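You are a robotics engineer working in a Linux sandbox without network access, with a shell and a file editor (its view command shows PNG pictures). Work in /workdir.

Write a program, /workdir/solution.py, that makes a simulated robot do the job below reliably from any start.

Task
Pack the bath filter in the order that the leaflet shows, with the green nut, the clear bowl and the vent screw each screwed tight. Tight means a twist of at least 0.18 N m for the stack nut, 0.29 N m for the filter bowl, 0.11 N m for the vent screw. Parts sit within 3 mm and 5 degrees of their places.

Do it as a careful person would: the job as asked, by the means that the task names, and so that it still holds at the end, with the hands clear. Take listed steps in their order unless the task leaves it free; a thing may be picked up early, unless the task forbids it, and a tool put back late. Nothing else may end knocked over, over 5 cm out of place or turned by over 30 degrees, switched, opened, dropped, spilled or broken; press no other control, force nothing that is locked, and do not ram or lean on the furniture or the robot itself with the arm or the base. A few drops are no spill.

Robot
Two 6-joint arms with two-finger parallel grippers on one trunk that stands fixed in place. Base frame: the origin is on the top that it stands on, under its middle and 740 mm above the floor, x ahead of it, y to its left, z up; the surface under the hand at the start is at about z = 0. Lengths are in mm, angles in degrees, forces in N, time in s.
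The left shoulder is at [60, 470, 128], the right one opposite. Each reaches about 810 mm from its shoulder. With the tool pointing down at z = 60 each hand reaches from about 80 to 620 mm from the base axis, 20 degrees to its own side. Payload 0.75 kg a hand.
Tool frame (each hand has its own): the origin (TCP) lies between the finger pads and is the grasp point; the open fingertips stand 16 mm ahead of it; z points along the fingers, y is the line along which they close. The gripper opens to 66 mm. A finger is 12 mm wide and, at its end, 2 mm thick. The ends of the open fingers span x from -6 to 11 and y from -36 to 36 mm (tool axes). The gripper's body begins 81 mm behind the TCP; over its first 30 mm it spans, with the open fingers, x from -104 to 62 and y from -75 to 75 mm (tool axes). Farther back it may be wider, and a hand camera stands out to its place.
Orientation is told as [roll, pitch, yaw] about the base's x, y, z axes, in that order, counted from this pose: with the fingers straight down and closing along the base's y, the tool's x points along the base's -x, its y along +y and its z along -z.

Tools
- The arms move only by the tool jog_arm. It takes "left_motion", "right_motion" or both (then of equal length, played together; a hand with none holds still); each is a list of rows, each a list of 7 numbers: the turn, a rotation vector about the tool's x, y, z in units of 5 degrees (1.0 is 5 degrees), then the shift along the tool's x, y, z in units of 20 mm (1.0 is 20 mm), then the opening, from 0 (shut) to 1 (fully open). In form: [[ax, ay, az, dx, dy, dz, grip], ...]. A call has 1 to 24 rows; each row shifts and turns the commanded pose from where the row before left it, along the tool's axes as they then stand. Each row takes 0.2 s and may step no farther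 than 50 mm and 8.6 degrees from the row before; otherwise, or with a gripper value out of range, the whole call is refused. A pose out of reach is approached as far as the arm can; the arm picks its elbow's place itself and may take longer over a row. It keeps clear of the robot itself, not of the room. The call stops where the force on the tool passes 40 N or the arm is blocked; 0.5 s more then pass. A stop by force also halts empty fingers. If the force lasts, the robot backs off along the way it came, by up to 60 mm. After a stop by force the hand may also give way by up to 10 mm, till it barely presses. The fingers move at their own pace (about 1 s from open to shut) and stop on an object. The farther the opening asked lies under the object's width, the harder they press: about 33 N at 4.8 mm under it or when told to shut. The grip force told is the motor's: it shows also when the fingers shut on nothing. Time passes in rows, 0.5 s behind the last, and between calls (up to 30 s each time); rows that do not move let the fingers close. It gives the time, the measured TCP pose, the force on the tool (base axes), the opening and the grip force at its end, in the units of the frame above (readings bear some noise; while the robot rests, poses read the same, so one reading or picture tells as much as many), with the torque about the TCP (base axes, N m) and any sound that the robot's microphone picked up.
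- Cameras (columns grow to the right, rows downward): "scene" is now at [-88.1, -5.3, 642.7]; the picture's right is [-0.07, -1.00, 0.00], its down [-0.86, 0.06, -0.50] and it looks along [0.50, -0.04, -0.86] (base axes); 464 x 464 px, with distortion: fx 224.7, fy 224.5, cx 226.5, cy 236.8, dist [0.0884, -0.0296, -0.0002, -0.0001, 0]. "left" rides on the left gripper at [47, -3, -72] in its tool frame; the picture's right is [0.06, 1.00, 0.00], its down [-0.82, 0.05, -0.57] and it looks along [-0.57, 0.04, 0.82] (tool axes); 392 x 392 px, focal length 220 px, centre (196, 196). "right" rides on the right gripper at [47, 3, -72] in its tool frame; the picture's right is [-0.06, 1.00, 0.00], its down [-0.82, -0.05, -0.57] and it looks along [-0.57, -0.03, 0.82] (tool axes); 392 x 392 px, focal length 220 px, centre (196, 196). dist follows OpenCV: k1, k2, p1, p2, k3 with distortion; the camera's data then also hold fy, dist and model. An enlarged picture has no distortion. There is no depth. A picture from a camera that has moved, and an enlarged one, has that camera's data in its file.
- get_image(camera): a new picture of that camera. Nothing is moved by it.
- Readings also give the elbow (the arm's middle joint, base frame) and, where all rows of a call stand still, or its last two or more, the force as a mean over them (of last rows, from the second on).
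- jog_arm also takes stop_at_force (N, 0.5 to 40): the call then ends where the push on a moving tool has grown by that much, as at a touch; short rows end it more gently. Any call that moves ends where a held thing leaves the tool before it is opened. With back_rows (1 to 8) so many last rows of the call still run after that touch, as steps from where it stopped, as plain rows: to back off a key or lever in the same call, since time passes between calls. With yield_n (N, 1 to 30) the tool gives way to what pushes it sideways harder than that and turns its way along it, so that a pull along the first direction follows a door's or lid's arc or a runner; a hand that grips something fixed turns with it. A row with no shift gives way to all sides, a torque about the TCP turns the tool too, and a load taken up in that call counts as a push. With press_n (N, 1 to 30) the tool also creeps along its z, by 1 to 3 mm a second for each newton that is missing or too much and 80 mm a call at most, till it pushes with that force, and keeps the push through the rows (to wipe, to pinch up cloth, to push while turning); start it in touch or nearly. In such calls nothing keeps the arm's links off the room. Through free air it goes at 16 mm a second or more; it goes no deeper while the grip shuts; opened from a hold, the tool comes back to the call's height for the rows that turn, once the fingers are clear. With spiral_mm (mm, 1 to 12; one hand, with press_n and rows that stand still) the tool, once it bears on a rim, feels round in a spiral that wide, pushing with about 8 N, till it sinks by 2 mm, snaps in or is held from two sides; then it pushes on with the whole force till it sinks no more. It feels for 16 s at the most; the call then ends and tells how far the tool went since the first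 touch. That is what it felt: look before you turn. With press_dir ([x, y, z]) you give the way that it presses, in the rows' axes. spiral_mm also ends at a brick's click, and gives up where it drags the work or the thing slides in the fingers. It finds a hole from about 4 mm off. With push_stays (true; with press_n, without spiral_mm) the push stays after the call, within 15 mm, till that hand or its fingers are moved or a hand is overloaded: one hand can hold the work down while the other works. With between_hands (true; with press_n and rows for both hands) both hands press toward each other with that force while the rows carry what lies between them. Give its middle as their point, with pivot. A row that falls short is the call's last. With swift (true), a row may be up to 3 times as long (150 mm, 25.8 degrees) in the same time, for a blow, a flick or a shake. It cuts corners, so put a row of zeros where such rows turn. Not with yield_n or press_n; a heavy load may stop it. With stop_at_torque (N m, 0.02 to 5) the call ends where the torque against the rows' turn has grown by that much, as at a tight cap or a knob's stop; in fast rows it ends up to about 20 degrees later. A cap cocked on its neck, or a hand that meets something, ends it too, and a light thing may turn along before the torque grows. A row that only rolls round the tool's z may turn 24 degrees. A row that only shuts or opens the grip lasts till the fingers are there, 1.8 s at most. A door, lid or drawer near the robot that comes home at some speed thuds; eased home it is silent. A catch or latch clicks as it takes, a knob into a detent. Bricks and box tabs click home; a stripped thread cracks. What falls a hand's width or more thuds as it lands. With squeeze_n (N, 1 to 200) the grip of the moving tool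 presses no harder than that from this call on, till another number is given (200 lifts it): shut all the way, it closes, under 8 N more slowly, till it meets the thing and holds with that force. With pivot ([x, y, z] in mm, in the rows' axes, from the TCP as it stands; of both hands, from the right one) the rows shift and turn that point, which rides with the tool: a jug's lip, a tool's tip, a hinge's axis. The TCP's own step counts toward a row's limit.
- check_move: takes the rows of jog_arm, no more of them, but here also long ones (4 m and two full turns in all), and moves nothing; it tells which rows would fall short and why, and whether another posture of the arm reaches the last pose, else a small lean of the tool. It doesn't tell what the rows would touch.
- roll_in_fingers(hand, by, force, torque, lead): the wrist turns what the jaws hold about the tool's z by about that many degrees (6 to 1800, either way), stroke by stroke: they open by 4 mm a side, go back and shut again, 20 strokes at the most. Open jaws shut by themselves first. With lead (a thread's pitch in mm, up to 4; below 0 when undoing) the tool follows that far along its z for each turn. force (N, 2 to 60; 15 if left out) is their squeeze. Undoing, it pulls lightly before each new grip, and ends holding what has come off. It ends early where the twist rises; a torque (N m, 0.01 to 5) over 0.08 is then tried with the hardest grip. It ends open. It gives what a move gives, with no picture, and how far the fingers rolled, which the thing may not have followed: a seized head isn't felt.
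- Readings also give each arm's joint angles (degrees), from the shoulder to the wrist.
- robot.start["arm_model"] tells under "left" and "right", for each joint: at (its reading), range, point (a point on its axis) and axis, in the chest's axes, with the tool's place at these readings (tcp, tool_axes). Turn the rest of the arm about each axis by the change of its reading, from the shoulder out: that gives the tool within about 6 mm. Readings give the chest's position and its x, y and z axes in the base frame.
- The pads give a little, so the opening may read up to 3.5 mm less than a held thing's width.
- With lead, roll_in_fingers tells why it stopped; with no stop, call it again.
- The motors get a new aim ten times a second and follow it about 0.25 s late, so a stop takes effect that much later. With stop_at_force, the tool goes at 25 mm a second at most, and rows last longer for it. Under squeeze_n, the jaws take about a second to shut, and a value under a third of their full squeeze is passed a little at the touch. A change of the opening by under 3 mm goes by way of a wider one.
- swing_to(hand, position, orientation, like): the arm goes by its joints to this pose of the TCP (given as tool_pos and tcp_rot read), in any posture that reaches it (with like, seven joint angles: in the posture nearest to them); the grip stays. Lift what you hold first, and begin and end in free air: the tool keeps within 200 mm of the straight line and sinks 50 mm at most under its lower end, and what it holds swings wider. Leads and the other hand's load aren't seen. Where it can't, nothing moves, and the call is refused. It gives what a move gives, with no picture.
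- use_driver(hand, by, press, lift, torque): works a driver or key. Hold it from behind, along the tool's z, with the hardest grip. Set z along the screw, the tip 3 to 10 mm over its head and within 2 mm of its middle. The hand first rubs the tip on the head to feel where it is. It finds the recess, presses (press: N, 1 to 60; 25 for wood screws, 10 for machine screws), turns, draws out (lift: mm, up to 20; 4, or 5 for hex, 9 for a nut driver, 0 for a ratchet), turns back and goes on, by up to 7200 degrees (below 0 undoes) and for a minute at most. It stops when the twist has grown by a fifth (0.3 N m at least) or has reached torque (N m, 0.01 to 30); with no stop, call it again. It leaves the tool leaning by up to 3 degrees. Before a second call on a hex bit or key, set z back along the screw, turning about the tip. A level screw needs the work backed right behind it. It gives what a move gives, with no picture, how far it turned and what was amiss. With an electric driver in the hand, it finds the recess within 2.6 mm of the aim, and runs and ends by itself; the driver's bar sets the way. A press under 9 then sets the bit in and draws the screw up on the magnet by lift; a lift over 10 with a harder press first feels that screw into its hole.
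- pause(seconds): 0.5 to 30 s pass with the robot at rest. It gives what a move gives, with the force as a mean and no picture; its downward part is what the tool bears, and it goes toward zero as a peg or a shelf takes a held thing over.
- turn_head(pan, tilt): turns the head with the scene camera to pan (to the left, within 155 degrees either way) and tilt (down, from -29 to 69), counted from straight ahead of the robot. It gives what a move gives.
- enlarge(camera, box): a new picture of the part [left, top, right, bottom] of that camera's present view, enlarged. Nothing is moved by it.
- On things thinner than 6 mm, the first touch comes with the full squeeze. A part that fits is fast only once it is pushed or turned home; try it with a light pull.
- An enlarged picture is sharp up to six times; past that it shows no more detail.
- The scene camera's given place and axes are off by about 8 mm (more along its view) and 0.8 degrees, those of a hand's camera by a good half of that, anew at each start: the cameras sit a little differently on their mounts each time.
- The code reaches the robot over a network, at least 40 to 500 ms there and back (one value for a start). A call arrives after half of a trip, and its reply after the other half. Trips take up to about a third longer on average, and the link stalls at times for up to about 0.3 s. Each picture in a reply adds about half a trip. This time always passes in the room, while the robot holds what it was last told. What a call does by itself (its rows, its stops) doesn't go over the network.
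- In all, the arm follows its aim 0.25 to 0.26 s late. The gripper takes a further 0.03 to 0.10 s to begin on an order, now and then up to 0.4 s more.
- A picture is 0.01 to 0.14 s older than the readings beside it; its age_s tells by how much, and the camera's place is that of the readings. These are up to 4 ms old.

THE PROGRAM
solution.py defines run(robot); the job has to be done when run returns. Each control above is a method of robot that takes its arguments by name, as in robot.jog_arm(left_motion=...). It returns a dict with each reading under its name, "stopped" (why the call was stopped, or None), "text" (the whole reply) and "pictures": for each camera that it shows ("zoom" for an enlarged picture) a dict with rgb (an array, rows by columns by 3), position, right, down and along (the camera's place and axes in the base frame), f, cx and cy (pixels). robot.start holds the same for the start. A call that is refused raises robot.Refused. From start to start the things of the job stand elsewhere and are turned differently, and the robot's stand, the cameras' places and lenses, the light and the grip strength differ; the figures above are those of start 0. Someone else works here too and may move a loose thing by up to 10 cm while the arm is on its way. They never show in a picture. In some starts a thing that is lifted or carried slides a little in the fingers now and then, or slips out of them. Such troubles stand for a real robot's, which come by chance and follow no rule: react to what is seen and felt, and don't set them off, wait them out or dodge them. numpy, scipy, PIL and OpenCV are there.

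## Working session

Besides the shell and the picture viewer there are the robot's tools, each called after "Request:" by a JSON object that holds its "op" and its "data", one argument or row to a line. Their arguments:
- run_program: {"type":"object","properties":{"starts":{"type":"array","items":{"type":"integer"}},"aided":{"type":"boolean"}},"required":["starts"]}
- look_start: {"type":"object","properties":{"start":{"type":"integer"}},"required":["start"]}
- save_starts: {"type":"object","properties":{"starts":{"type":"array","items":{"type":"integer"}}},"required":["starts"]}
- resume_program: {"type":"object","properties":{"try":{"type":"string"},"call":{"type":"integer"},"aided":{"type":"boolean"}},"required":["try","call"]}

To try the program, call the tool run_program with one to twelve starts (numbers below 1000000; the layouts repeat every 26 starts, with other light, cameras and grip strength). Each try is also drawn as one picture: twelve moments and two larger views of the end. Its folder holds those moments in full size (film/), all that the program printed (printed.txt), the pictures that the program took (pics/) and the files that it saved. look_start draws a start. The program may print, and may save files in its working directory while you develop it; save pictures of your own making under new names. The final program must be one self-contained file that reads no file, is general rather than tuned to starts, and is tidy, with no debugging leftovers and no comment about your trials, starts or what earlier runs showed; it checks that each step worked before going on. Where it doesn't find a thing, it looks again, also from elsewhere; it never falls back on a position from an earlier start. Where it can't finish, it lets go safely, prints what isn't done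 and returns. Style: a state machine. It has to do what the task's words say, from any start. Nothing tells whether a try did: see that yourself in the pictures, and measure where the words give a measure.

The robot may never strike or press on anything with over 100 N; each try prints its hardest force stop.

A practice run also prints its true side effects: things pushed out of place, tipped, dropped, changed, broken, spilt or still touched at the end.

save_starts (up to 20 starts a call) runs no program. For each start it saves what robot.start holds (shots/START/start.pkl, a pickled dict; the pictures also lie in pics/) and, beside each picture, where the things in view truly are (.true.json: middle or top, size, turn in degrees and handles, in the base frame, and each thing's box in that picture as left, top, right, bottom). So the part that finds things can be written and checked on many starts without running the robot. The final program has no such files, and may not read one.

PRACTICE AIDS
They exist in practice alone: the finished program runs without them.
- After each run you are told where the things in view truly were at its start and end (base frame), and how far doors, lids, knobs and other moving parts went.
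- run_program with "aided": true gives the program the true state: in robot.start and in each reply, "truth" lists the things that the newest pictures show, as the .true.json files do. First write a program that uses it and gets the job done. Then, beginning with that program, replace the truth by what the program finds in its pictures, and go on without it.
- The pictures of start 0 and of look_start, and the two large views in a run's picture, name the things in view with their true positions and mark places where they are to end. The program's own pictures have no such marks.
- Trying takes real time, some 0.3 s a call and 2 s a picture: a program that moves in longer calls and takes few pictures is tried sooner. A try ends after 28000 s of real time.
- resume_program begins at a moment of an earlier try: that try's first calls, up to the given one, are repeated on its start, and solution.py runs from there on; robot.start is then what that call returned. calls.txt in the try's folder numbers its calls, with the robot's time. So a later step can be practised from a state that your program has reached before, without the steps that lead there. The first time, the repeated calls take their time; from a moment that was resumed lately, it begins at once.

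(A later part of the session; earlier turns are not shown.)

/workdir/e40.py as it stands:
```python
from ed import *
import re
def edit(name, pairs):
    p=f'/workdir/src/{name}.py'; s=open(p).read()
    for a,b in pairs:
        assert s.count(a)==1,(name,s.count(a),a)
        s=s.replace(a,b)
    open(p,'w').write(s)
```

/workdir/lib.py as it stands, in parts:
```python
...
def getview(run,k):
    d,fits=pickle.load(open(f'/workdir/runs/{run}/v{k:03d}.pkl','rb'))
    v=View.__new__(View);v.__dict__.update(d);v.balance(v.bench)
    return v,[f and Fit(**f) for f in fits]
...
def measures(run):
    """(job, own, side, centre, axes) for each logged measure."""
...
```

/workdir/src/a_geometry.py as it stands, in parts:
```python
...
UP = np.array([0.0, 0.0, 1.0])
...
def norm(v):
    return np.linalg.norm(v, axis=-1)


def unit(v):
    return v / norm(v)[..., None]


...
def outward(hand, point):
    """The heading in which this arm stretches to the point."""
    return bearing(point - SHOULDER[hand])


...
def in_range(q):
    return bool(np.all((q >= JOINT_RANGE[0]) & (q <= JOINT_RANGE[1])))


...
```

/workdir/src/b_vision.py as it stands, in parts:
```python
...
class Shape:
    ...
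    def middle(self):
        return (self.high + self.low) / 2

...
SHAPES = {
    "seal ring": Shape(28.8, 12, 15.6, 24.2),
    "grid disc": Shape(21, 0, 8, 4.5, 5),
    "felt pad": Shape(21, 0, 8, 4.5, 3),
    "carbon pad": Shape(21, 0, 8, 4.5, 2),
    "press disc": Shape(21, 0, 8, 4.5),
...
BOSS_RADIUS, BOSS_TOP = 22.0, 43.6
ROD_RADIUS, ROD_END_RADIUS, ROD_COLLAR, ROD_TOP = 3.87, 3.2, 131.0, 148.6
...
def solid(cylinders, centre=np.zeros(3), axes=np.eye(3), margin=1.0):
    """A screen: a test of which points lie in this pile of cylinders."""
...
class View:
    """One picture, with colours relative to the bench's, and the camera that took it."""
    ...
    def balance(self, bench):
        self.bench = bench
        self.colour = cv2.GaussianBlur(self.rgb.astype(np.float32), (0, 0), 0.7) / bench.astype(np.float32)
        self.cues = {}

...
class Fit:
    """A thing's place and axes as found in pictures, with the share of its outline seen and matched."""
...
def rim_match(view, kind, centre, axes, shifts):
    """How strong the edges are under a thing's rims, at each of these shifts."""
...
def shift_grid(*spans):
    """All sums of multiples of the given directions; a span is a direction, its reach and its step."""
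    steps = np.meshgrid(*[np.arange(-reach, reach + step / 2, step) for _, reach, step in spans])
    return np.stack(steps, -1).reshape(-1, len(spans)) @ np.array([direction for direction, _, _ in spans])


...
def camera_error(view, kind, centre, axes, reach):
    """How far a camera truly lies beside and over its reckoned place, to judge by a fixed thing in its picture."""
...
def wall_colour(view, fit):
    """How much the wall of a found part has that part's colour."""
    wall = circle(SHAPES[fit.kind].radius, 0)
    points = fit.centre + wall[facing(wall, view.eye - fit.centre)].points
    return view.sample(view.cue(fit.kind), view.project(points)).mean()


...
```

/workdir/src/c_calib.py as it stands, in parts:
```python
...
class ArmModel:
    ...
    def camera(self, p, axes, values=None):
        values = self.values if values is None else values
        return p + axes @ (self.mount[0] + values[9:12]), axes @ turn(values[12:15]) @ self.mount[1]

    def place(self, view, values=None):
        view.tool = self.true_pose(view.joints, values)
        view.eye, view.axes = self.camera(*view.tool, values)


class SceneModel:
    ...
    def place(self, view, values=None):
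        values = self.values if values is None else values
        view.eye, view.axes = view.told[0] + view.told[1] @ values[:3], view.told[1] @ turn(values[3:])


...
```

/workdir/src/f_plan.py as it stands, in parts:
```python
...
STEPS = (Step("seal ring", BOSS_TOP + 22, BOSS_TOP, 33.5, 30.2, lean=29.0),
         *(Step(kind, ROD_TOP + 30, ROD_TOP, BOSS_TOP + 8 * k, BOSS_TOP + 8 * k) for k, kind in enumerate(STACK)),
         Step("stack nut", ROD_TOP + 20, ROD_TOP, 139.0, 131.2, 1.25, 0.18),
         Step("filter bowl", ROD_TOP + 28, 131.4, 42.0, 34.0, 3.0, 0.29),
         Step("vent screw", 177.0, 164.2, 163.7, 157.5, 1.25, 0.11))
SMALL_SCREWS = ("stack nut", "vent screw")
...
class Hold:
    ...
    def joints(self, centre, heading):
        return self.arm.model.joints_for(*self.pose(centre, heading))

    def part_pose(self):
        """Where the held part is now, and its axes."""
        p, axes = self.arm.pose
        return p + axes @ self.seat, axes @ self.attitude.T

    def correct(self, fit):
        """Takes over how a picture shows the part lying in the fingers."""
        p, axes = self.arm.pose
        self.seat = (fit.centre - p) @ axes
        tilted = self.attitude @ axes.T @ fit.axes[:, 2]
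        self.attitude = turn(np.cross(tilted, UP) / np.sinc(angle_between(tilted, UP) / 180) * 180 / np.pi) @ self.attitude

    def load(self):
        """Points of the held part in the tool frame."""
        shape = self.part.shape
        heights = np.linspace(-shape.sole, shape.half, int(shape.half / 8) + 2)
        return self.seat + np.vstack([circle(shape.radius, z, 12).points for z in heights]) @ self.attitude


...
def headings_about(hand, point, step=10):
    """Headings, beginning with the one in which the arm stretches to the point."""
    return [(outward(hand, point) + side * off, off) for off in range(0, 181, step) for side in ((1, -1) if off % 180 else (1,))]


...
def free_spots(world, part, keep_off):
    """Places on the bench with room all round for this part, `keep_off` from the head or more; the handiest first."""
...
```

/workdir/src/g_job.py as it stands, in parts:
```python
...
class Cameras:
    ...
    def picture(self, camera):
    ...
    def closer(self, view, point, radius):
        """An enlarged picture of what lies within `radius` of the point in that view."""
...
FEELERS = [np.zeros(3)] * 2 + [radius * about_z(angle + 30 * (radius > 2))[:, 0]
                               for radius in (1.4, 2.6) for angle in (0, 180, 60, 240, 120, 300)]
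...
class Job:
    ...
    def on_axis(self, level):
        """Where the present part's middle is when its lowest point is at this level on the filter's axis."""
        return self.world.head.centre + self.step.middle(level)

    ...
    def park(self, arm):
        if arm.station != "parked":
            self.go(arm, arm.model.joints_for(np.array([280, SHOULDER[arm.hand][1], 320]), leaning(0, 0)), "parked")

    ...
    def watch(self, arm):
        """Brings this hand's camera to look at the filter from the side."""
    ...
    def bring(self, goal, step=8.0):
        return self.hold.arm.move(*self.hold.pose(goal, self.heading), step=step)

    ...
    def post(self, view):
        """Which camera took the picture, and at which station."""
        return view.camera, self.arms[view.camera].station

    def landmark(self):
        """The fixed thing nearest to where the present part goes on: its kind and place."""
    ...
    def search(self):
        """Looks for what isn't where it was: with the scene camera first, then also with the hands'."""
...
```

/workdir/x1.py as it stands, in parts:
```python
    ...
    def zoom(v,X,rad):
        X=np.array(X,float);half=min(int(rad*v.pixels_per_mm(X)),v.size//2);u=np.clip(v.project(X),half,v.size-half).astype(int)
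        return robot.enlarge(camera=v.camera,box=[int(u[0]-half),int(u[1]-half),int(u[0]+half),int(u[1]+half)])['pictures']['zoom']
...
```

View /workdir/v/a.png

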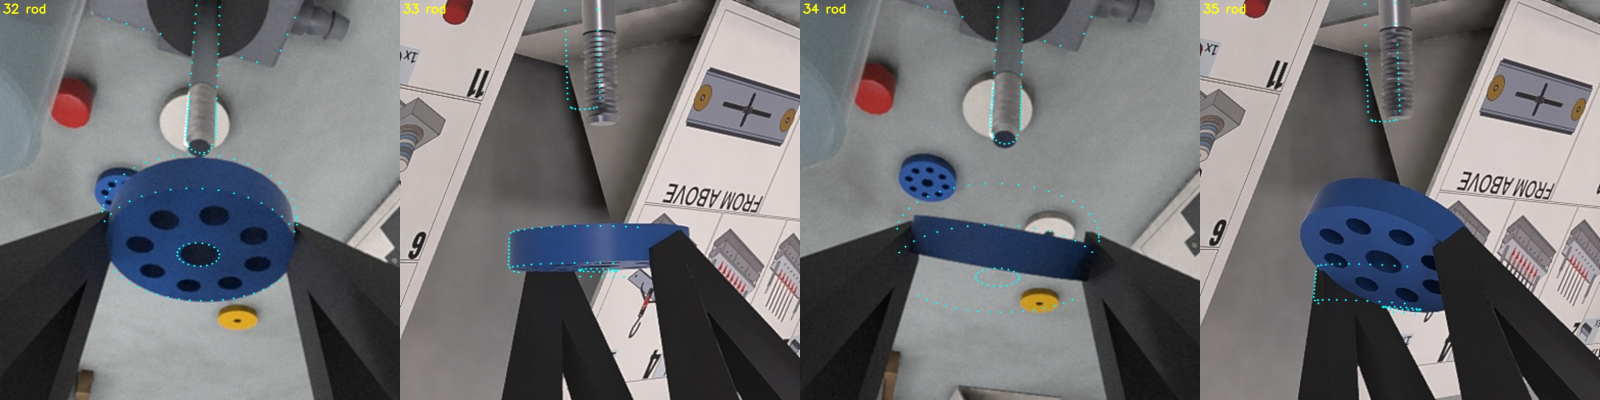

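```bash
cd /workdir && cat > t20.py <<'E'
import glob,re,sys,numpy as np
np.set_printoptions(suppress=True,precision=1,linewidth=220)
for d in sorted(sum((glob.glob(f'runs/{r}_*') for r in sys.argv[1:]),[])):
    try: L=open(d+'/log.txt').read().split('\n')
    except: continue
    step=0;E={}
    for i,l in enumerate(L):
        w=l.split()
        if len(w)>3 and w[2]=='==': step=int(w[4])
        if len(w)>3 and w[2]=='error' and 'error' in L[i-1]:
            v=[float(x) for x in re.findall(r'-?\d+\.\d*',l.split(w[3])[1])]
            E.setdefault(w[3],[]).append((step,v))
    for h,es in E.items():
        ok=np.array([v for s,v in es if v and 0<s<13])
        if len(ok)==0: print(d[5:],h,'none',len(es));continue
        m=np.median(ok,0)
        print(d[5:],h[0],len(es),'med',m,'odd:',*[f'{s}:{np.array(v) if v else None}' for s,v in es if not v or np.abs(v-m).max()>1.2][:7])
E
python3 t20.py 040 041 044
```

```text
040_start1 l 16 med [ 0.1  0.  -0.1] odd: 1:[0.  0.  2.3] 3:[0.2 0.1 2.1] 5:[ 0.3  0.1 -1.7] 10:[0.1 0.1 2.2]
040_start10 r 4 med [-2.5  1.8 -0.4] odd: 0:[-0.1  0.   0.5] 0:[-0.1  0.1  0.3]
040_start10 l 13 med [-0.9 -0.5 -0.8] odd: 14:[-0.7 -0.4  0.7]
040_start12 r 2 med [-0.6  0.3  0. ] odd:
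040_start12 l 7 med [-0.6 -0.3 -0.4] odd:
040_start13 r 11 med [-0.4  0.3 -0.2] odd:
040_start13 l 10 med [-0.8 -0.4  1.8] odd: 3:[-0.8 -0.5  0. ] 11:[-0.7 -0.4 -0.3] 13:[-0.9 -0.5 -0.2] 14:[-0.7 -0.4  0.1]
040_start15 r 4 med [-0.7  0.5 -0.3] odd:
040_start15 l 12 med [-1.5 -0.9  2. ] odd: 4:[-1.5 -0.9 -0.6] 6:[-1.4 -0.9  0.5] 11:[-1.4 -0.9  0.5] 13:[-1.4 -0.8 -0. ] 14:[-1.6 -0.9 -1. ]
040_start16 l 16 med [0.2 0.1 0.5] odd: 1:[0.1 0.  2.2] 2:[0.1 0.1 1.8]
040_start17 r 5 med [-0.3  0.2 -0.1] odd:
040_start17 l 22 med [-0.8 -0.5  1.7] odd: 11:[-0.6 -0.3 -0.2]
040_start4 right none 1
040_start6 r 7 med [-0.5  0.3  0.6] odd:
040_start6 l 9 med [-0.2 -0.2  2.4] odd: 1:[-0.3 -0.2  0.8] 13:[-0.4 -0.2 -0.1] 14:[-0.2 -0.1 -0. ]
040_start7 r 3 med [-0.1  0.1 -0.5] odd:
040_start7 l 13 med [-0.1 -0.1 -0.4] odd: 1:[-0.2 -0.1  2.4]
040_start9 r 3 med [-0.1  0.1 -0.1] odd:
040_start9 l 12 med [-2.5 -1.4  2.6] odd: 4:[-2.5 -1.4  0.7] 5:[-2.4 -1.3  0.4] 13:[-2.4 -1.3  0.6] 14:None
041_start12 r 6 med [-0.6  0.3 -0.1] odd:
041_start12 l 10 med [-0.6 -0.3 -0.1] odd: 14:None
041_start17 r 5 med [-0.3  0.2  0. ] odd:
041_start17 l 11 med [-0.7 -0.4  1.6] odd: 10:[-0.7 -0.4 -0.8] 13:[-0.5 -0.3 -0.9]
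041_start18 r 4 med [-2.3  1.8  0.2] odd: 0:[-2.3  1.8  1.4]
041_start18 l 11 med [-0.2 -0.1 -0.2] odd:
041_start19 l 15 med [ 0.   0.  -0.5] odd:
041_start20 l 16 med [-0.2 -0.1 -0.7] odd:
041_start21 l 15 med [-0.  -0.  -0.7] odd: 1:[0.  0.  1.1] 4:[0.  0.  1.2] 7:[0.  0.  1.6] 9:[0.1 0.1 1.7]
041_start23 r 6 med [-0.2  0.1 -1.2] odd: 14:None
041_start23 l 10 med [-0.5 -0.3  2.3] odd: 13:[-0.6 -0.4  0.2]
041_start24 r 2 med [-0.   0.  -0.6] odd:
041_start24 l 13 med [-0.4 -0.2  1.7] odd: 9:[-0.5 -0.3 -0.1] 11:[-0.2 -0.1  0.1] 13:[-0.1 -0.1 -0.7]
041_start25 r 4 med [-0.7  0.5  0.5] odd:
041_start25 l 12 med [0.3 0.2 2.4] odd: 11:[0.3 0.2 0.8] 13:[0.5 0.3 0.1] 14:[0.4 0.2 0.5]
041_start4 r 8 med [-0.3  0.2 -0.4] odd:
041_start4 l 10 med [0.2 0.1 2.4] odd: 13:[0.1 0.1 0.2]
044_start104 r 6 med [-0.1  0.1 -0.1] odd:
044_start104 l 12 med [ 0.   0.  -0.8] odd: 14:[0.1 0.1 0.8]
044_start105 l 11 med [-0.9 -0.4  0.7] odd:
044_start106 r 10 med [-0.7  0.5  0.4] odd: 9:None 9:None
044_start106 l 12 med [0.3 0.2 2. ] odd: 1:[0.2 0.1 0.3] 2:[0.3 0.1 0.1] 3:[0.4 0.2 0.2] 8:[0.1 0.1 0. ] 13:[0.3 0.2 0.4]
044_start107 r 5 med [-0.5  0.2 -0.7] odd: 9:[-0.5  0.3  1.9]
044_start107 l 12 med [-0.5 -0.3  2. ] odd: 3:[-0.6 -0.3  0.4] 13:[-0.1 -0.  -0.2] 14:[-0.3 -0.2 -0. ]
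044_start108 r 6 med [-0.2  0.1 -0.5] odd:
044_start108 l 10 med [-0.  -0.   0.8] odd: 2:[-0.  -0.   2.3] 5:[-0.1 -0.   2.4] 12:[-0.  -0.   2.6]
044_start109 r 2 med [-0.4  0.3 -0.1] odd:
044_start109 l 21 med [-1.4 -0.8 -0.3] odd: 14:[-1.  -0.6  1.3]
044_start110 r 6 med [-0.5  0.3  1.4] odd: 6:[-0.8  0.5  3.2] 12:[-0.7  0.5  2.8]
044_start110 l 10 med [0.  0.  1.9] odd: 13:[-0.1 -0.1 -0. ]
044_start111 r 3 med [-0.2  0.1 -0.4] odd:
044_start111 l 12 med [0.  0.  0.6] odd: 10:[-0.  -0.   2.6] 12:[0.2 0.1 2.3] 14:None
044_start112 r 23 med [-2.8  1.9  0.2] odd: 0:[-0.2  0.2  0.1] 1:[-0.1  0.   0.5] 2:[-0.   0.   1.9] 3:[ 0.  -0.   2.2] 4:[-0.   0.   0.3] 5:None 5:None
044_start112 l 7 med [-0.6 -0.4  3. ] odd: 13:[-0.3 -0.2  0.9] 14:[-0.3 -0.2  1.8]
044_start113 r 4 med [-0.2  0.2  0.3] odd:
044_start113 l 13 med [-2.  -1.1 -0.1] odd:
044_start114 r 3 med [-1.6  1.1  0.1] odd: 0:[-0.1  0.1 -0.1] 1:[-0.2  0.1 -0.2] 9:[-2.9  2.1  0.4]
044_start114 l 15 med [-0.3 -0.2 -1.1] odd: 3:[-0.4 -0.2  1.7]
044_start115 r 5 med [-0.3  0.2  0.4] odd:
044_start115 l 12 med [ 0.   0.  -0.5] odd:
```

```bash
cd /workdir && ls runs/044_start112/pics | sed -n '100,124p' | tr '\n' ' '; ls runs/044_start112/pics | wc -l; f=$(ls runs/044_start112/pics/*left.json | tail -1); cat $f; sed -n '308,315p' runs/044_start112/calls.txt | cut -c1-200; cat tm.py
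```

```text
101_left.png 103_left.json 103_left.png 106_left.json 106_left.png 108_left.json 108_left.png 110_left.json 110_left.png 1120_right.json 1120_right.png 1121_zoom.json 1121_zoom.png 1122_left.json 1122_left.png 1123_zoom.json 1123_zoom.png 112_left.json 112_left.png 116_left.json 116_left.png 121_left.json 121_left.png 123_left.json 123_left.png 468
{"position": [220.8, 220.6, 195.7], "right": [0.8447, 0.5351, 0.0097], "down": [0.0902, -0.1601, 0.983], "along": [0.5275, -0.8295, -0.1834], "f": 220.2, "cx": 196.0, "cy": 196.0, "age_s": 0.045}308 494.6 s jog_arm
309 495.5 s jog_arm
310 499.6 s jog_arm
311 499.6 s get_image
312 499.7 s enlarge
313 499.8 s get_image
314 499.9 s enlarge
315 501.6 s jog_arm
from lib import *
import types
def one(m):
    job,own,side,centre,axes,ks=m
    job.close_views=lambda *a:[own,side]; job.hold.part_pose=lambda:(centre,axes); job.camera_errors={}
    logs=[]; job.log=lambda *a,**k: logs.append(a)
    fit=job.measure()
    errs=[a[2] for a in logs if a[0]=='  error']
    return fit,errs
if __name__=='__main__':
    ims=[]
    for run in sys.argv[2:]:
        for m in measures(run):
            job,own,side,centre,axes,ks=m
            if sys.argv[1]!='all' and job.step.kind[:4] not in sys.argv[1]: continue
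            fit,errs=one(m)
            print(run,ks[0],job.step.kind[:5],fit and ((fit.centre-centre)@about_z(job.heading),round(fit.tilt,1),round(fit.visible,2),round(fit.support,2)),*errs)
            lm=Fit(*job.landmark(),job.world.head.axes,1,1)
            for v in (own,side): ims.append(cv2.resize(draw(v,[rimpts(v,f) for f in (fit,lm) if f],2),(330,330),interpolation=cv2.INTER_AREA))
    tile(ims[:24],4)
```

```bash
cd /workdir && cat > t21.py <<'E'
from lib import *
import json
def wholes(run):
    fs=sorted(glob.glob(f'/workdir/runs/{run}/pics/*.json'),key=lambda f:int(os.path.basename(f).split('_')[0]))
    js=[json.load(open(f)) for f in fs]
    return [(j,fs[i-1],js[i-1]) for i,(f,j) in enumerate(zip(fs,js)) if 'zoom' in f]
def whole_of(ws,zoom,job):
    for j,f,w in ws:
        if abs(j['f']-zoom.focal[0])<.2 and norm(np.array(j['position'])-zoom.told[0])<.2 and abs(j['cx']-zoom.centre[0])<.2 and 'zoom' not in f:
            z=np.array(Image.open(f.replace('.json','.png')).convert('RGB'))
            v=View({**w,'rgb':z},zoom.camera);v.joints=zoom.joints;v.opening=zoom.opening
            job.cameras.models[v.camera].place(v);v.balance(job.cameras.bench[v.camera]);v.screens=list(zoom.screens)
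            return v
def coarse(view,things,axes,reach=5):
    across=unit(np.cross(things[0][1]-view.eye,UP))
    shifts=shift_grid((across,reach,0.5),(UP,3,0.5))
    match=sum(rim_match(view,k,c,axes,shifts) for k,c in things)
    b=match.argmax()
    far=np.abs((shifts-shifts[b])@across)>1.6
    return -shifts[b],match[b]/match[far].max()
if __name__=='__main__':
  for run in sys.argv[1:]:
    ws=wholes(run);out=[]
    for job,own,side,centre,axes,ks in measures(run):
        v=whole_of(ws,side,job)
        if v is None: continue
        hc=job.world.head.centre
        e0=camera_error(side,*job.landmark(),job.world.head.axes,5)
        e1,m1=coarse(v,[('rod',hc)],job.world.head.axes)
        v.screens=[]
        k=min(job.done-1,11)
        e2,m2=coarse(v,[(STEPS[k].kind,hc+STEPS[k].middle(STEPS[k].seat))],np.eye(3)) if k>0 else (np.zeros(3),0)
        across=unit(np.cross(hc-v.eye,UP))
        out.append('%d%s %s|%.1f,%.1f(%.2f)|%.1f,%.1f(%.2f)'%(job.done,v.camera[0],'%.1f,%.1f'%(e0@across,e0[2]) if e0 is not None else None,e1@across,e1[2],m1,e2@across,e2[2],m2))
    print(run,'  '.join(list(dict((o.split()[0],o) for o in out).values())))
E
python3 t21.py 044_start112 044_start114 040_start9 041_start18 040_start10
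```

```text
044_start112 0r -0.3,0.0|-0.5,0.5(1.18)|0.0,0.0(0.00)  1r -0.1,0.5|0.0,-0.0(1.01)|0.0,0.0(0.00)  2r -0.0,1.9|0.0,1.5(1.09)|-1.5,-0.0(1.09)  3r 0.0,2.2|0.0,-0.0(1.14)|0.0,-0.5(1.13)  4r -0.0,0.3|-2.5,-1.0(1.01)|0.5,-0.0(1.03)  5r None|-5.0,1.5(1.01)|-1.5,-0.0(1.11)  6r -0.7,-0.2|-5.0,1.5(1.05)|-2.0,-0.0(1.08)  7l 0.8,3.1|0.5,1.5(1.10)|0.5,-0.0(1.12)  8l 0.7,2.8|0.5,1.0(1.23)|0.5,1.0(1.06)  9l 0.8,3.2|0.5,3.0(1.09)|0.5,1.5(1.11)  10l 0.7,2.8|0.5,2.0(1.16)|0.5,1.5(1.03)  11l 0.6,3.0|0.5,1.0(1.11)|1.0,0.5(1.09)  12r -0.1,0.1|-4.5,2.5(1.00)|0.0,0.5(1.01)  13l 0.4,0.9|-5.0,3.0(1.04)|1.0,2.5(1.01)  14l 0.3,1.8|-5.0,-3.0(1.01)|0.5,1.0(1.08)
044_start114 0r -0.2,-0.0|-0.5,-0.5(1.08)|0.0,0.0(0.00)  1r -0.2,-0.2|0.5,-0.0(1.07)|0.0,0.0(0.00)  2l 0.6,-1.3|1.5,-0.0(1.08)|1.0,-1.5(1.03)  3l 0.2,-1.0|0.5,0.5(1.18)|0.5,-0.5(1.19)  4l 0.2,-1.2|0.5,0.5(1.05)|0.0,-0.5(1.03)  5l 0.3,-0.9|0.0,-0.5(1.13)|1.5,-0.5(1.11)  6l 0.4,-0.9|1.5,1.0(1.01)|0.5,-0.0(1.03)  7l 0.3,-1.1|0.0,-0.5(1.17)|0.0,-0.5(1.17)  8l 0.3,-1.2|0.0,-0.0(1.17)|0.0,-0.0(1.02)  9r -3.6,0.4|-1.5,-0.0(1.08)|-1.0,0.5(1.04)  10l 0.3,-1.0|0.0,-0.5(1.03)|0.0,-0.0(1.05)  11l 0.4,-1.2|0.0,-1.0(1.12)|0.0,-0.5(1.16)  12l 0.5,-1.2|0.5,-1.0(1.16)|0.0,-0.0(1.01)  13l 0.1,-0.8|-5.0,1.0(1.02)|0.5,1.0(1.01)  14l 0.3,-0.3|-5.0,1.0(1.00)|0.0,-0.5(1.11)
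040_start9 0r 0.1,-0.0|-1.0,1.0(1.10)|0.0,0.0(0.00)  1l 2.9,2.6|2.5,1.0(1.25)|0.0,0.0(0.00)  2r -0.2,-0.2|0.0,-0.5(1.23)|0.0,0.5(1.05)  3l 2.7,2.3|2.5,0.5(1.27)|2.0,-0.5(1.09)  4l 2.8,0.7|2.5,2.0(1.28)|3.0,1.0(1.08)  5l 2.7,0.4|2.5,0.5(1.24)|2.5,0.5(1.09)  6l 2.8,2.4|2.5,1.5(1.22)|3.0,1.0(1.05)  7l 2.9,2.6|2.5,1.5(1.07)|2.0,-0.0(1.08)  8l 2.9,2.6|3.0,0.5(1.24)|2.0,1.0(1.07)  9r -0.1,-0.0|-0.5,-0.0(1.21)|-0.5,1.0(1.07)  10l 2.8,2.6|3.0,2.0(1.31)|3.0,1.5(1.05)  11l 3.1,2.6|3.0,2.0(1.03)|3.0,-0.0(1.11)  12l 2.9,2.6|3.0,2.0(1.08)|3.0,1.5(1.04)  13l 2.7,0.6|-5.0,2.5(1.13)|3.0,2.0(1.04)  14l None|4.0,1.5(1.02)|2.5,0.5(1.06)
041_start18 0r -2.9,1.4|-3.0,1.5(1.13)|0.0,0.0(0.00)  1l 0.2,-0.2|0.5,0.5(1.26)|0.0,0.0(0.00)  2l 0.3,-0.4|0.0,1.0(1.18)|-0.5,-0.5(1.03)  3r -2.8,0.6|-3.0,2.0(1.12)|-3.5,1.5(1.19)  4l 0.4,-0.5|0.5,1.5(1.26)|0.0,0.5(1.06)  5l 0.1,-0.2|0.0,1.5(1.29)|-0.5,-0.0(1.10)  6l -0.0,-0.2|0.0,1.0(1.22)|-0.5,0.5(1.05)  7r -2.9,0.1|-2.5,0.5(1.10)|-3.0,0.5(1.18)  8l 0.2,-0.2|0.0,1.0(1.11)|0.0,1.0(1.06)  9r -3.0,0.2|-0.5,-0.0(1.01)|-3.5,1.0(1.11)  10l 0.3,-0.1|0.5,1.5(1.18)|0.0,1.0(1.05)  11l 0.3,-0.2|0.0,0.5(1.34)|0.5,1.0(1.09)  12l 0.2,-0.1|0.0,1.0(1.06)|1.5,1.5(1.00)  13l 0.1,0.2|-5.0,1.5(1.04)|0.0,1.5(1.01)  14l 0.4,0.6|-1.5,-0.0(1.02)|0.0,1.0(1.08)
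040_start10 0r -0.1,0.2|-0.5,0.5(1.10)|0.0,0.0(0.00)  1r -2.9,0.3|-1.0,-0.0(1.07)|0.0,0.0(0.00)  2l 1.1,-0.9|1.0,-0.0(1.28)|1.0,-0.5(1.04)  3l 0.9,-0.8|1.0,-0.5(1.15)|1.0,-0.5(1.14)  4l 1.1,-1.1|1.5,-1.0(1.19)|2.0,-0.5(1.02)  5l 0.9,-0.8|0.5,1.0(1.02)|2.0,-0.5(1.09)  6l 0.8,-0.7|0.5,0.5(1.14)|1.0,-0.0(1.05)  7l 1.1,-0.7|1.0,0.5(1.19)|1.0,-0.5(1.19)  8l 0.9,-0.9|1.0,-0.5(1.20)|0.5,-0.0(1.04)  9r -3.2,-1.0|-1.0,-0.5(1.09)|0.0,-0.0(1.11)  10l 0.8,-0.8|2.0,0.5(1.06)|0.0,0.5(1.01)  11l 1.1,-1.0|2.5,1.0(1.05)|1.5,-0.5(1.12)  12l 1.1,-0.8|2.5,1.0(1.05)|1.5,1.0(1.01)  13l 0.8,-0.4|-5.0,2.0(1.15)|1.5,-0.0(1.00)  14l 0.8,0.7|-5.0,1.0(1.07)|0.0,-0.0(1.07)
```

```bash
cd /workdir && awk '$1>=205 && $1<=222' runs/044_start105/log.txt | cut -c1-170;  awk '$1>=213 && $1<=217' runs/044_start105/replies.txt | cut -c1-170; echo; awk '$1>=266 && $1<=279' runs/044_start115/log.txt | cut -c1-170; awk '$1>=270 && $1<=274' runs/044_start115/replies.txt | cut -c1-170; echo;  awk '$1>=228 && $1<=266' runs/044_start109/log.txt | grep -v "rod \[v" | cut -c1-120
```

```text
 205  308.1   sink [-1.28  0.98 -5.96]
 207  309.8   sink [ 0.7   0.16 -6.18]
 209  311.6   sink [-1.85 -0.11 -5.98]
 211  313.2   sink [ 0.02  1.39 -5.92]
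 213  314.9   sink [-1.06 -1.   -5.93]
 215 STOP jog_arm stopped in row 5 (right hand): the force on the tool passed its limit at 45 N (the readings are from after the stop); the commanded pose is now the meas
 215  317.3   sink [ -2.74   0.14 -55.68]
 218  321.3   sink [-0.46 -1.05  1.71]
 218  321.3 == release 4
 221  325.4 == inspect 4
 222    0.0 top carbon pad [v28]
213 jog_arm {'right_motion': 1} right_tool_pos=[312.3, -160.2, 145.9] right_tcp_rot=[1.7, -24.6, 52.2] right_force=[-4.4, -5.3, 20.2] right_moment=[-0.4, 0.15, 0.05] righ
214 jog_arm {'right_motion': 1} right_tool_pos=[312.5, -160.1, 146.3] right_tcp_rot=[1.6, -23.0, 52.2] right_force=[-6.9, -9.3, -3.2] right_moment=[0.25, -0.09, -0.05] ri
215 jog_arm {'right_motion': 9} right_tool_pos=[313.4, -158.5, 143.0] right_tcp_rot=[1.4, -25.7, 52.5] right_force=[-1.7, -0.8, 0.7] right_moment=[0.2, -0.22, -0.03] righ
216 swing_to {'hand': 'right', 'position': [314.74327221185575, -156.26881407639831, 148.57993585603194], 'orientation': [1.355092909266345, -26.851237429948505, 52.51141
217 jog_arm {'right_motion': 1} right_tool_pos=[313.6, -158.2, 143.4] right_tcp_rot=[1.5, -23.3, 52.4] right_force=[-8.1, -8.4, -3.1] right_moment=[0.31, -0.12, -0.05] ri

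 266  440.4   sink [-2.08  0.41 -6.22]
 268  442.6   sink [-0.42  1.54 -6.13]
 270  444.5   sink [-1.55 -0.83 -6.22]
 272 STOP jog_arm stopped in row 7 (right hand): the force on the tool passed its limit at 54 N (the readings are from after the stop); the commanded pose is now the meas
 272  447.5   sink [ -0.38   0.67 -41.51]
 275  451.7   sink [-0.06  0.08  0.34]
 275  451.7 == release 6
 278  455.4 == inspect 6
 279    0.0 top felt pad [v39]
270 jog_arm {'right_motion': 1} right_tool_pos=[366.2, -58.6, 141.7] right_tcp_rot=[1.5, -23.4, 53.1] right_force=[6.1, 8.8, 5.7] right_moment=[-0.07, 0.17, 0.03] right_w
271 jog_arm {'right_motion': 1} right_tool_pos=[366.2, -58.5, 144.7] right_tcp_rot=[1.6, -22.3, 53.0] right_force=[-7.0, -10.0, -2.7] right_moment=[0.24, -0.08, 0.02] rig
272 jog_arm {'right_motion': 7} right_tool_pos=[365.9, -59.4, 140.4] right_tcp_rot=[1.6, -24.4, 53.1] right_force=[-4.6, -6.8, -2.5] right_moment=[0.22, -0.1, -0.02] righ
273 swing_to {'hand': 'right', 'position': [366.65771397996906, -57.40929696781838, 150.18274506225245], 'orientation': [1.6235397953064794, -25.633280560187167, 53.06869
274 jog_arm {'right_motion': 1} right_tool_pos=[365.6, -58.2, 144.7] right_tcp_rot=[1.3, -22.2, 53.4] right_force=[-7.3, -9.7, -2.9] right_moment=[0.15, -0.09, -0.03] rig

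 229  337.2   sink [-0.75  0.33 -1.47]
 230  338.1   sink [0.68 0.64 1.29]
 230  338.1   centre [0.68 0.64 1.29]
 231  339.0   centre [0.52 0.67 1.06]
 232  339.8   centre [ 0.18 -1.14  0.84]
 233  340.6   centre [-0.03 -1.4   0.51]
 234  341.5   centre [-0.02 -0.54  0.33]
 236  344.0 entered [-0.66  0.07 -0.69]
 236  344.0 == align 4
 241    0.0   error right [-0.    0.   -0.61]
 241    0.0   error left [-1.46 -0.87 -0.14]
 241    0.0 held 38.00 ([0.81 0.01 0.27], 0.76, 0.70, 0.78)
 241    0.0 == insert 4
 243  348.9   sink [-1.56 -1.27 -0.05]
 243  348.9   centre [-1.56 -1.27 -0.05]
 244  349.8   centre [ 1.76 -0.82  1.31]
 245  350.6   centre [-0.06 -0.46 -1.09]
 246  352.2 entered [-0.81  0.27 -0.46]
 246  352.2 == align 4
 251    0.0   error right [ 0.01 -0.01 -0.4 ]
 251    0.0   error left [-1.44 -0.86 -0.28]
 251    0.0 held 38.00 ([0.32 0.25 0.17], 0.96, 0.70, 0.75)
 251    0.0 == insert 4
 253  357.1   sink [-0.89  0.1   0.26]
 253  357.1   centre [-0.89  0.1   0.26]
 254  358.1   centre [0.83 0.24 0.8 ]
 255  359.1   centre [-0.18  0.2   0.62]
 256  360.7 entered [-1.81  0.27 -1.01]
 256  360.7 == align 4
 261    0.0   error right [ 0.05 -0.04 -0.36]
 261    0.0   error left [-1.45 -0.86 -0.27]
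 261    0.0 held 38.00 ([ 0.22 -0.07 -0.01], 0.36, 0.70, 0.89)
 261    0.0 == insert 4
 263  365.4   sink [-0.87  1.38  0.9 ]
 263  365.4   centre [-0.87  1.38  0.9 ]
 264  366.3   centre [ 0.74 -0.21  2.14]
 265  367.1   centre [-1.15  0.46 -1.25]
 266  367.9   centre [-0.49  0.65 -1.68]
```

```bash
cd /workdir && cat > t22.py <<'E'
import glob,re,sys,numpy as np
np.set_printoptions(suppress=True,precision=2,linewidth=220)
H={};P={};G={};K={}
name=lambda s:'ring' if s==0 else 'disc' if s<12 else ('nut','bowl','vent')[s-12]
for d in sorted(sum((glob.glob(f'runs/{r}_*') for r in sys.argv[1:]),[])):
    try: L=open(d+'/log.txt').read().split('\n')
    except: continue
    for l in L:
        w=l.split()
        if len(w)<4: continue
        if w[2]=='==': step=int(w[4]);st=w[3]
        v=[float(x) for x in re.findall(r'-?\d+\.\d*',l.split(w[2],1)[1])] if w[2] in('held','placed','rod','look') else None
        if w[2]=='held': H.setdefault(name(step),[]).append(v[6] if len(v)>6 else 0)
        if w[2]=='placed': P.setdefault(name(step),[]).append(v[5] if len(v)>5 else 0)
        if w[2]=='rod' and st=='grasp': G.setdefault(name(step),[]).append(v[4] if len(v)>4 else 0)
        if w[2]=='look': K.setdefault(name(step),[]).append(v[4] if len(v)>4 else 0)
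for t,D in (('held',H),('placed',P),('grasp',G),('look',K)):
    for k,v in D.items(): print(t,k,len(v),np.sort(v)[:12],'med',np.median(v))
E
python3 t22.py 040 041 044
```

```text
held ring 36 [0.46 0.51 0.52 0.54 0.54 0.56 0.56 0.56 0.57 0.57 0.57 0.57] med 0.595
held disc 411 [0.23 0.26 0.28 0.28 0.29 0.29 0.3  0.3  0.3  0.3  0.31 0.32] med 0.73
held nut 42 [0.55 0.57 0.59 0.59 0.59 0.59 0.59 0.6  0.6  0.6  0.6  0.61] med 0.675
held bowl 30 [0.43 0.44 0.45 0.45 0.46 0.46 0.47 0.47 0.47 0.49 0.5  0.5 ] med 0.525
held vent 29 [0.4  0.44 0.51 0.52 0.53 0.53 0.53 0.53 0.53 0.55 0.55 0.55] med 0.58
placed ring 33 [0.41 0.43 0.46 0.47 0.48 0.48 0.48 0.48 0.5  0.51 0.52 0.53] med 0.55
placed disc 212 [0. 0. 0. 0. 0. 0. 0. 0. 0. 0. 0. 0.] med 0.155
placed nut 31 [0.37 0.42 0.52 0.52 0.53 0.54 0.56 0.56 0.56 0.56 0.58 0.59] med 0.62
placed bowl 29 [0.33 0.33 0.35 0.37 0.37 0.38 0.4  0.4  0.4  0.41 0.42 0.42] med 0.44
placed vent 28 [0.39 0.45 0.47 0.47 0.48 0.49 0.49 0.5  0.5  0.52 0.54 0.55] med 0.555
grasp ring 34 [0.58 0.74 0.78 0.81 0.81 0.82 0.83 0.83 0.84 0.86 0.87 0.87] med 0.9
grasp disc 362 [0.54 0.54 0.6  0.63 0.63 0.64 0.65 0.66 0.67 0.68 0.69 0.69] med 0.86
grasp nut 42 [0.66 0.75 0.76 0.78 0.8  0.81 0.81 0.81 0.82 0.84 0.84 0.85] med 0.9
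grasp bowl 42 [0.53 0.54 0.54 0.54 0.56 0.58 0.58 0.6  0.6  0.61 0.62 0.63] med 0.68
grasp vent 36 [0.78 0.78 0.79 0.79 0.8  0.8  0.8  0.8  0.81 0.81 0.81 0.82] med 0.83
look ring 34 [0.68 0.74 0.76 0.77 0.78 0.78 0.78 0.78 0.79 0.79 0.79 0.81] med 0.84
look disc 386 [0. 0. 0. 0. 0. 0. 0. 0. 0. 0. 0. 0.] med 0.98
look nut 42 [0.88 0.9  0.9  0.92 0.92 0.92 0.94 0.94 0.94 0.94 0.94 0.94] med 0.98
look bowl 42 [0.93 0.96 0.96 0.96 0.96 0.96 0.96 0.96 1.   1.   1.   1.  ] med 1.0
look vent 42 [0.25 0.29 0.32 0.36 0.38 0.88 0.9  0.91 0.91 0.92 0.93 0.94] med 0.96
```

```bash
cd /workdir && cat > t23.py <<'E'
from lib import *
import re
for d in sorted(sum((glob.glob(f'runs/{r}_*') for r in sys.argv[1:]),[])):
    run=d[5:]
    try: L=open(d+'/log.txt').read().split('\n')
    except: continue
    for i,l in enumerate(L):
        if '== inspect 0' in l:
            ks=[int(re.search(r'\[v(\d+)\]',x).group(1)) for x in L[i+1:i+3]]
            vs=[getview(run,k) for k in ks]
            print('%s %.2f:%.2f/%.2f'%(run[3:],vs[0][1][0].support,*[wall_colour(v,f[0]) for v,f in vs]),end='; ')
E
python3 t23.py 040 041 044; grep -h "look None" runs/04[014]*/log.txt | wc -l;  grep -c "== search" runs/04[014]*/log.txt | tr '\n' ' ' | sed 's/runs\///g; s/\/log.txt//g'
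```

```text
_start1 0.59:0.96/1.08; _start10 0.51:1.01/1.08; _start12 0.62:0.95/1.11; _start13 0.60:0.94/1.01; _start15 0.57:1.07/1.13; _start16 0.46:1.00/1.03; _start17 0.55:0.95/1.06; _start4 0.60:0.92/1.07; _start6 0.55:0.95/1.02; _start7 0.56:0.88/1.09; _start9 0.50:0.96/1.03; _start12 0.55:0.94/1.10; _start17 0.55:0.93/1.06; _start18 0.43:1.05/1.00; _start19 0.58:1.21/1.09; _start20 0.52:1.03/1.04; _start21 0.58:1.03/1.00; _start23 0.59:0.92/1.10; _start24 0.48:0.98/1.08; _start25 0.41:1.02/1.11; _start4 0.54:0.95/1.07; _start104 0.47:0.96/1.07; _start105 0.61:1.15/0.98; _start106 0.55:0.86/0.97; _start107 0.61:0.96/1.11; _start108 0.55:0.93/1.14; _start109 0.53:1.06/1.16; _start110 0.58:0.99/1.12; _start111 0.55:1.07/1.15; _start112 0.48:0.89/0.81; _start113 0.56:0.98/1.05; _start114 0.48:0.93/1.05; _start115 0.48:1.05/1.14; 16
040_start1:0 040_start10:0 040_start12:7 040_start13:0 040_start15:0 040_start16:0 040_start17:0 040_start18:0 040_start4:0 040_start6:1 040_start7:0 040_start9:0 041_start12:0 041_start17:6 041_start18:1 041_start19:0 041_start20:1 041_start21:0 041_start23:1 041_start24:0 041_start25:0 041_start4:0 044_start104:1 044_start105:6 044_start106:0 044_start107:0 044_start108:0 044_start109:0 044_start110:0 044_start111:0 044_start112:0 044_start113:0 044_start114:0 044_start115:0 
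```

```bash
cd /workdir && cat > e44.py <<'E'
from e40 import edit
edit('g_job', [
('''        self.tries = self.searches = self.pokes = self.strokes = 0
''', '''        self.tries = self.searches = self.pokes = self.doubts = self.strokes = 0
'''),
('''        self.camera_errors = {}

''', '''        self.watch_errors, self.camera_errors = {}, {}

'''),
('''    def post(self, view):
        """Which camera took the picture, and at which station."""
        return view.camera, self.arms[view.camera].station

''', ''),
('''                            solid([(BOSS_RADIUS - 2, 0, BOSS_TOP - 2), *stack[-1:]], self.world.head.centre)]
        return views
''', '''                            solid([(BOSS_RADIUS - 2, 0, BOSS_TOP - 2), *stack[-1:]], self.world.head.centre)]
        views[1].eye = views[1].eye + self.watch_errors.get(views[1].camera, 0)
        return views
'''),
('''        for view, reach, trust in ((own, 2.0, [1, 1, 0]), (side, 5.0, [1, 1, 1])):
''', '''        side_reach = 1.5 if side.camera in self.watch_errors else 5.0
        for view, reach, trust in ((own, 2.0, [1, 1, 0]), (side, side_reach, [1, 1, 1])):
'''),
('''                self.camera_errors[self.post(view)] = error * trust
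            view.eye = view.eye + self.camera_errors.get(self.post(view), 0)
''', '''                self.camera_errors[own.camera, view.camera] = error * trust
            view.eye = view.eye + self.camera_errors.get((own.camera, view.camera), 0)
'''),
('''            view.eye = view.eye + self.camera_errors.get(self.post(view), 0)
''', '''            view.eye = view.eye + self.camera_errors.get((views[0].camera, view.camera), 0)
'''),
('''        if fit is None or fit.support < (0.25 if self.tight else 0.4) or (kind in SMALL_SCREWS and wall_colour(views[-1], fit) < 0.3):
''', '''        if fit is None or fit.support < 0.25 or (kind in SHAPES and wall_colour(views[1], fit) < 0.3):
'''),
('''        spots = [spot for spot in free_spots(self.world, part, 0 if part.kind == self.step.kind else 190)
                 if in_range(hold.joints(spot + 45 * UP, outward(hold.arm.hand, spot)))]
        for spot in spots[:80]:
''', '''        spots = (spot for spot in free_spots(self.world, part, 0 if part.kind == self.step.kind else 190)
                 if any(in_range(hold.joints(spot + 45 * UP, heading)) for heading, _ in headings_about(hold.arm.hand, spot, 45)))
        for spot in islice(spots, 120):
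'''),
('''        self.tries = 0
        return self.choose

    def choose''', '''        self.tries = 0
        return self.gauge

    def gauge(self):
        """Learns on the bare rod how far each hand's camera is off where it will watch the other hand."""
        head = self.world.head
        for arm in self.arms.values():
            self.watch(arm)
            view = self.cameras.closer(self.cameras.picture(arm.hand), head.centre + 95 * UP, 70)
            error = camera_error(view, "rod", head.centre, head.axes, 5.0)
            self.log("rod", arm.hand, error, view=view, fit=Fit("rod", head.centre - (0 if error is None else error), head.axes, 1, 1))
            if error is not None:
                self.watch_errors[arm.hand] = error
            self.park(arm)
        return self.choose

    def choose'''),
('''        self.pokes = 0
''', '''        self.pokes = self.doubts = 0
'''),
('''        if fit and fit.support > (0.3 if self.step.kind == "filter bowl" else 0.45):
            self.hold.correct(fit)
        fit_to_go = in_range(self.hold.joints(self.on_axis(self.step.mouth), self.heading))
        if fit_to_go and self.pokes < len(FEELERS) and (self.step.pitch or self.hold.lean > self.step.lean - 6):
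''', '''        if fit and fit.support > self.step.sure:
            self.hold.correct(fit)
        else:
            self.doubts += 1
        fit_to_go = in_range(self.hold.joints(self.on_axis(self.step.mouth), self.heading)) \\
            and (self.step.pitch or self.hold.lean > self.step.lean - 6)
        if fit_to_go and self.pokes < len(FEELERS) and self.doubts < 2:
'''),
('''        step, past_collar = self.step, ROD_COLLAR - 11
''', '''        step, past_collar = self.step, ROD_COLLAR - 10
'''),
('''                self.bring(self.hold.part_pose()[0] + 4 * UP)
''', '''                self.bring(self.hold.part_pose()[0] + 9 * UP, 4)
'''),
])
edit('f_plan', [
('''    lean: float = 24.0  # at which the rod passes between the hand's finger rail and its bracket
''', '''    lean: float = 24.0  # at which the rod passes between the hand's finger rail and its bracket
    sure: float = 0.45  # the share of its rims that has to match for a measurement to count
'''),
('30.2, lean=29.0)', '30.2, lean=29.0, sure=0.38)'),
('3.0, 0.29)', '3.0, 0.29, sure=0.3)'),
('1.25, 0.11)', '1.25, 0.11, sure=0.35)'),
])
edit('a_geometry', [('''field, replace
''', '''field, replace
from itertools import islice
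''')])
E
python3 e44.py && ./build.sh devrun.py && python3 chk.py; sed -n '/def lower/,/def start_thread/p' src/g_job.py
```

```text
undefined set()
unused ['persistent_id', 'persistent_load']
unknown attrs {'__dict__'}
unused attrs set()
    def lower(self):
        """Leads the part down to where it rests."""
        step, past_collar = self.step, ROD_COLLAR - 10
        for level in [past_collar] * (step.rest + 3 < past_collar < step.mouth) + [step.rest]:
            goal = self.on_axis(level + 0.5)
            for offset in FEELERS[1:8]:
                self.sink_to(goal + offset, 7)
                if not self.holding() or self.miss(goal)[2] > -2.8:
                    break
                self.bring(self.hold.part_pose()[0] + 9 * UP, 4)
        self.level, self.strokes, self.tight = step.rest + 1, 0, False
        return self.screw if step.pitch and self.holding() else self.release

    def start_thread(self):
```

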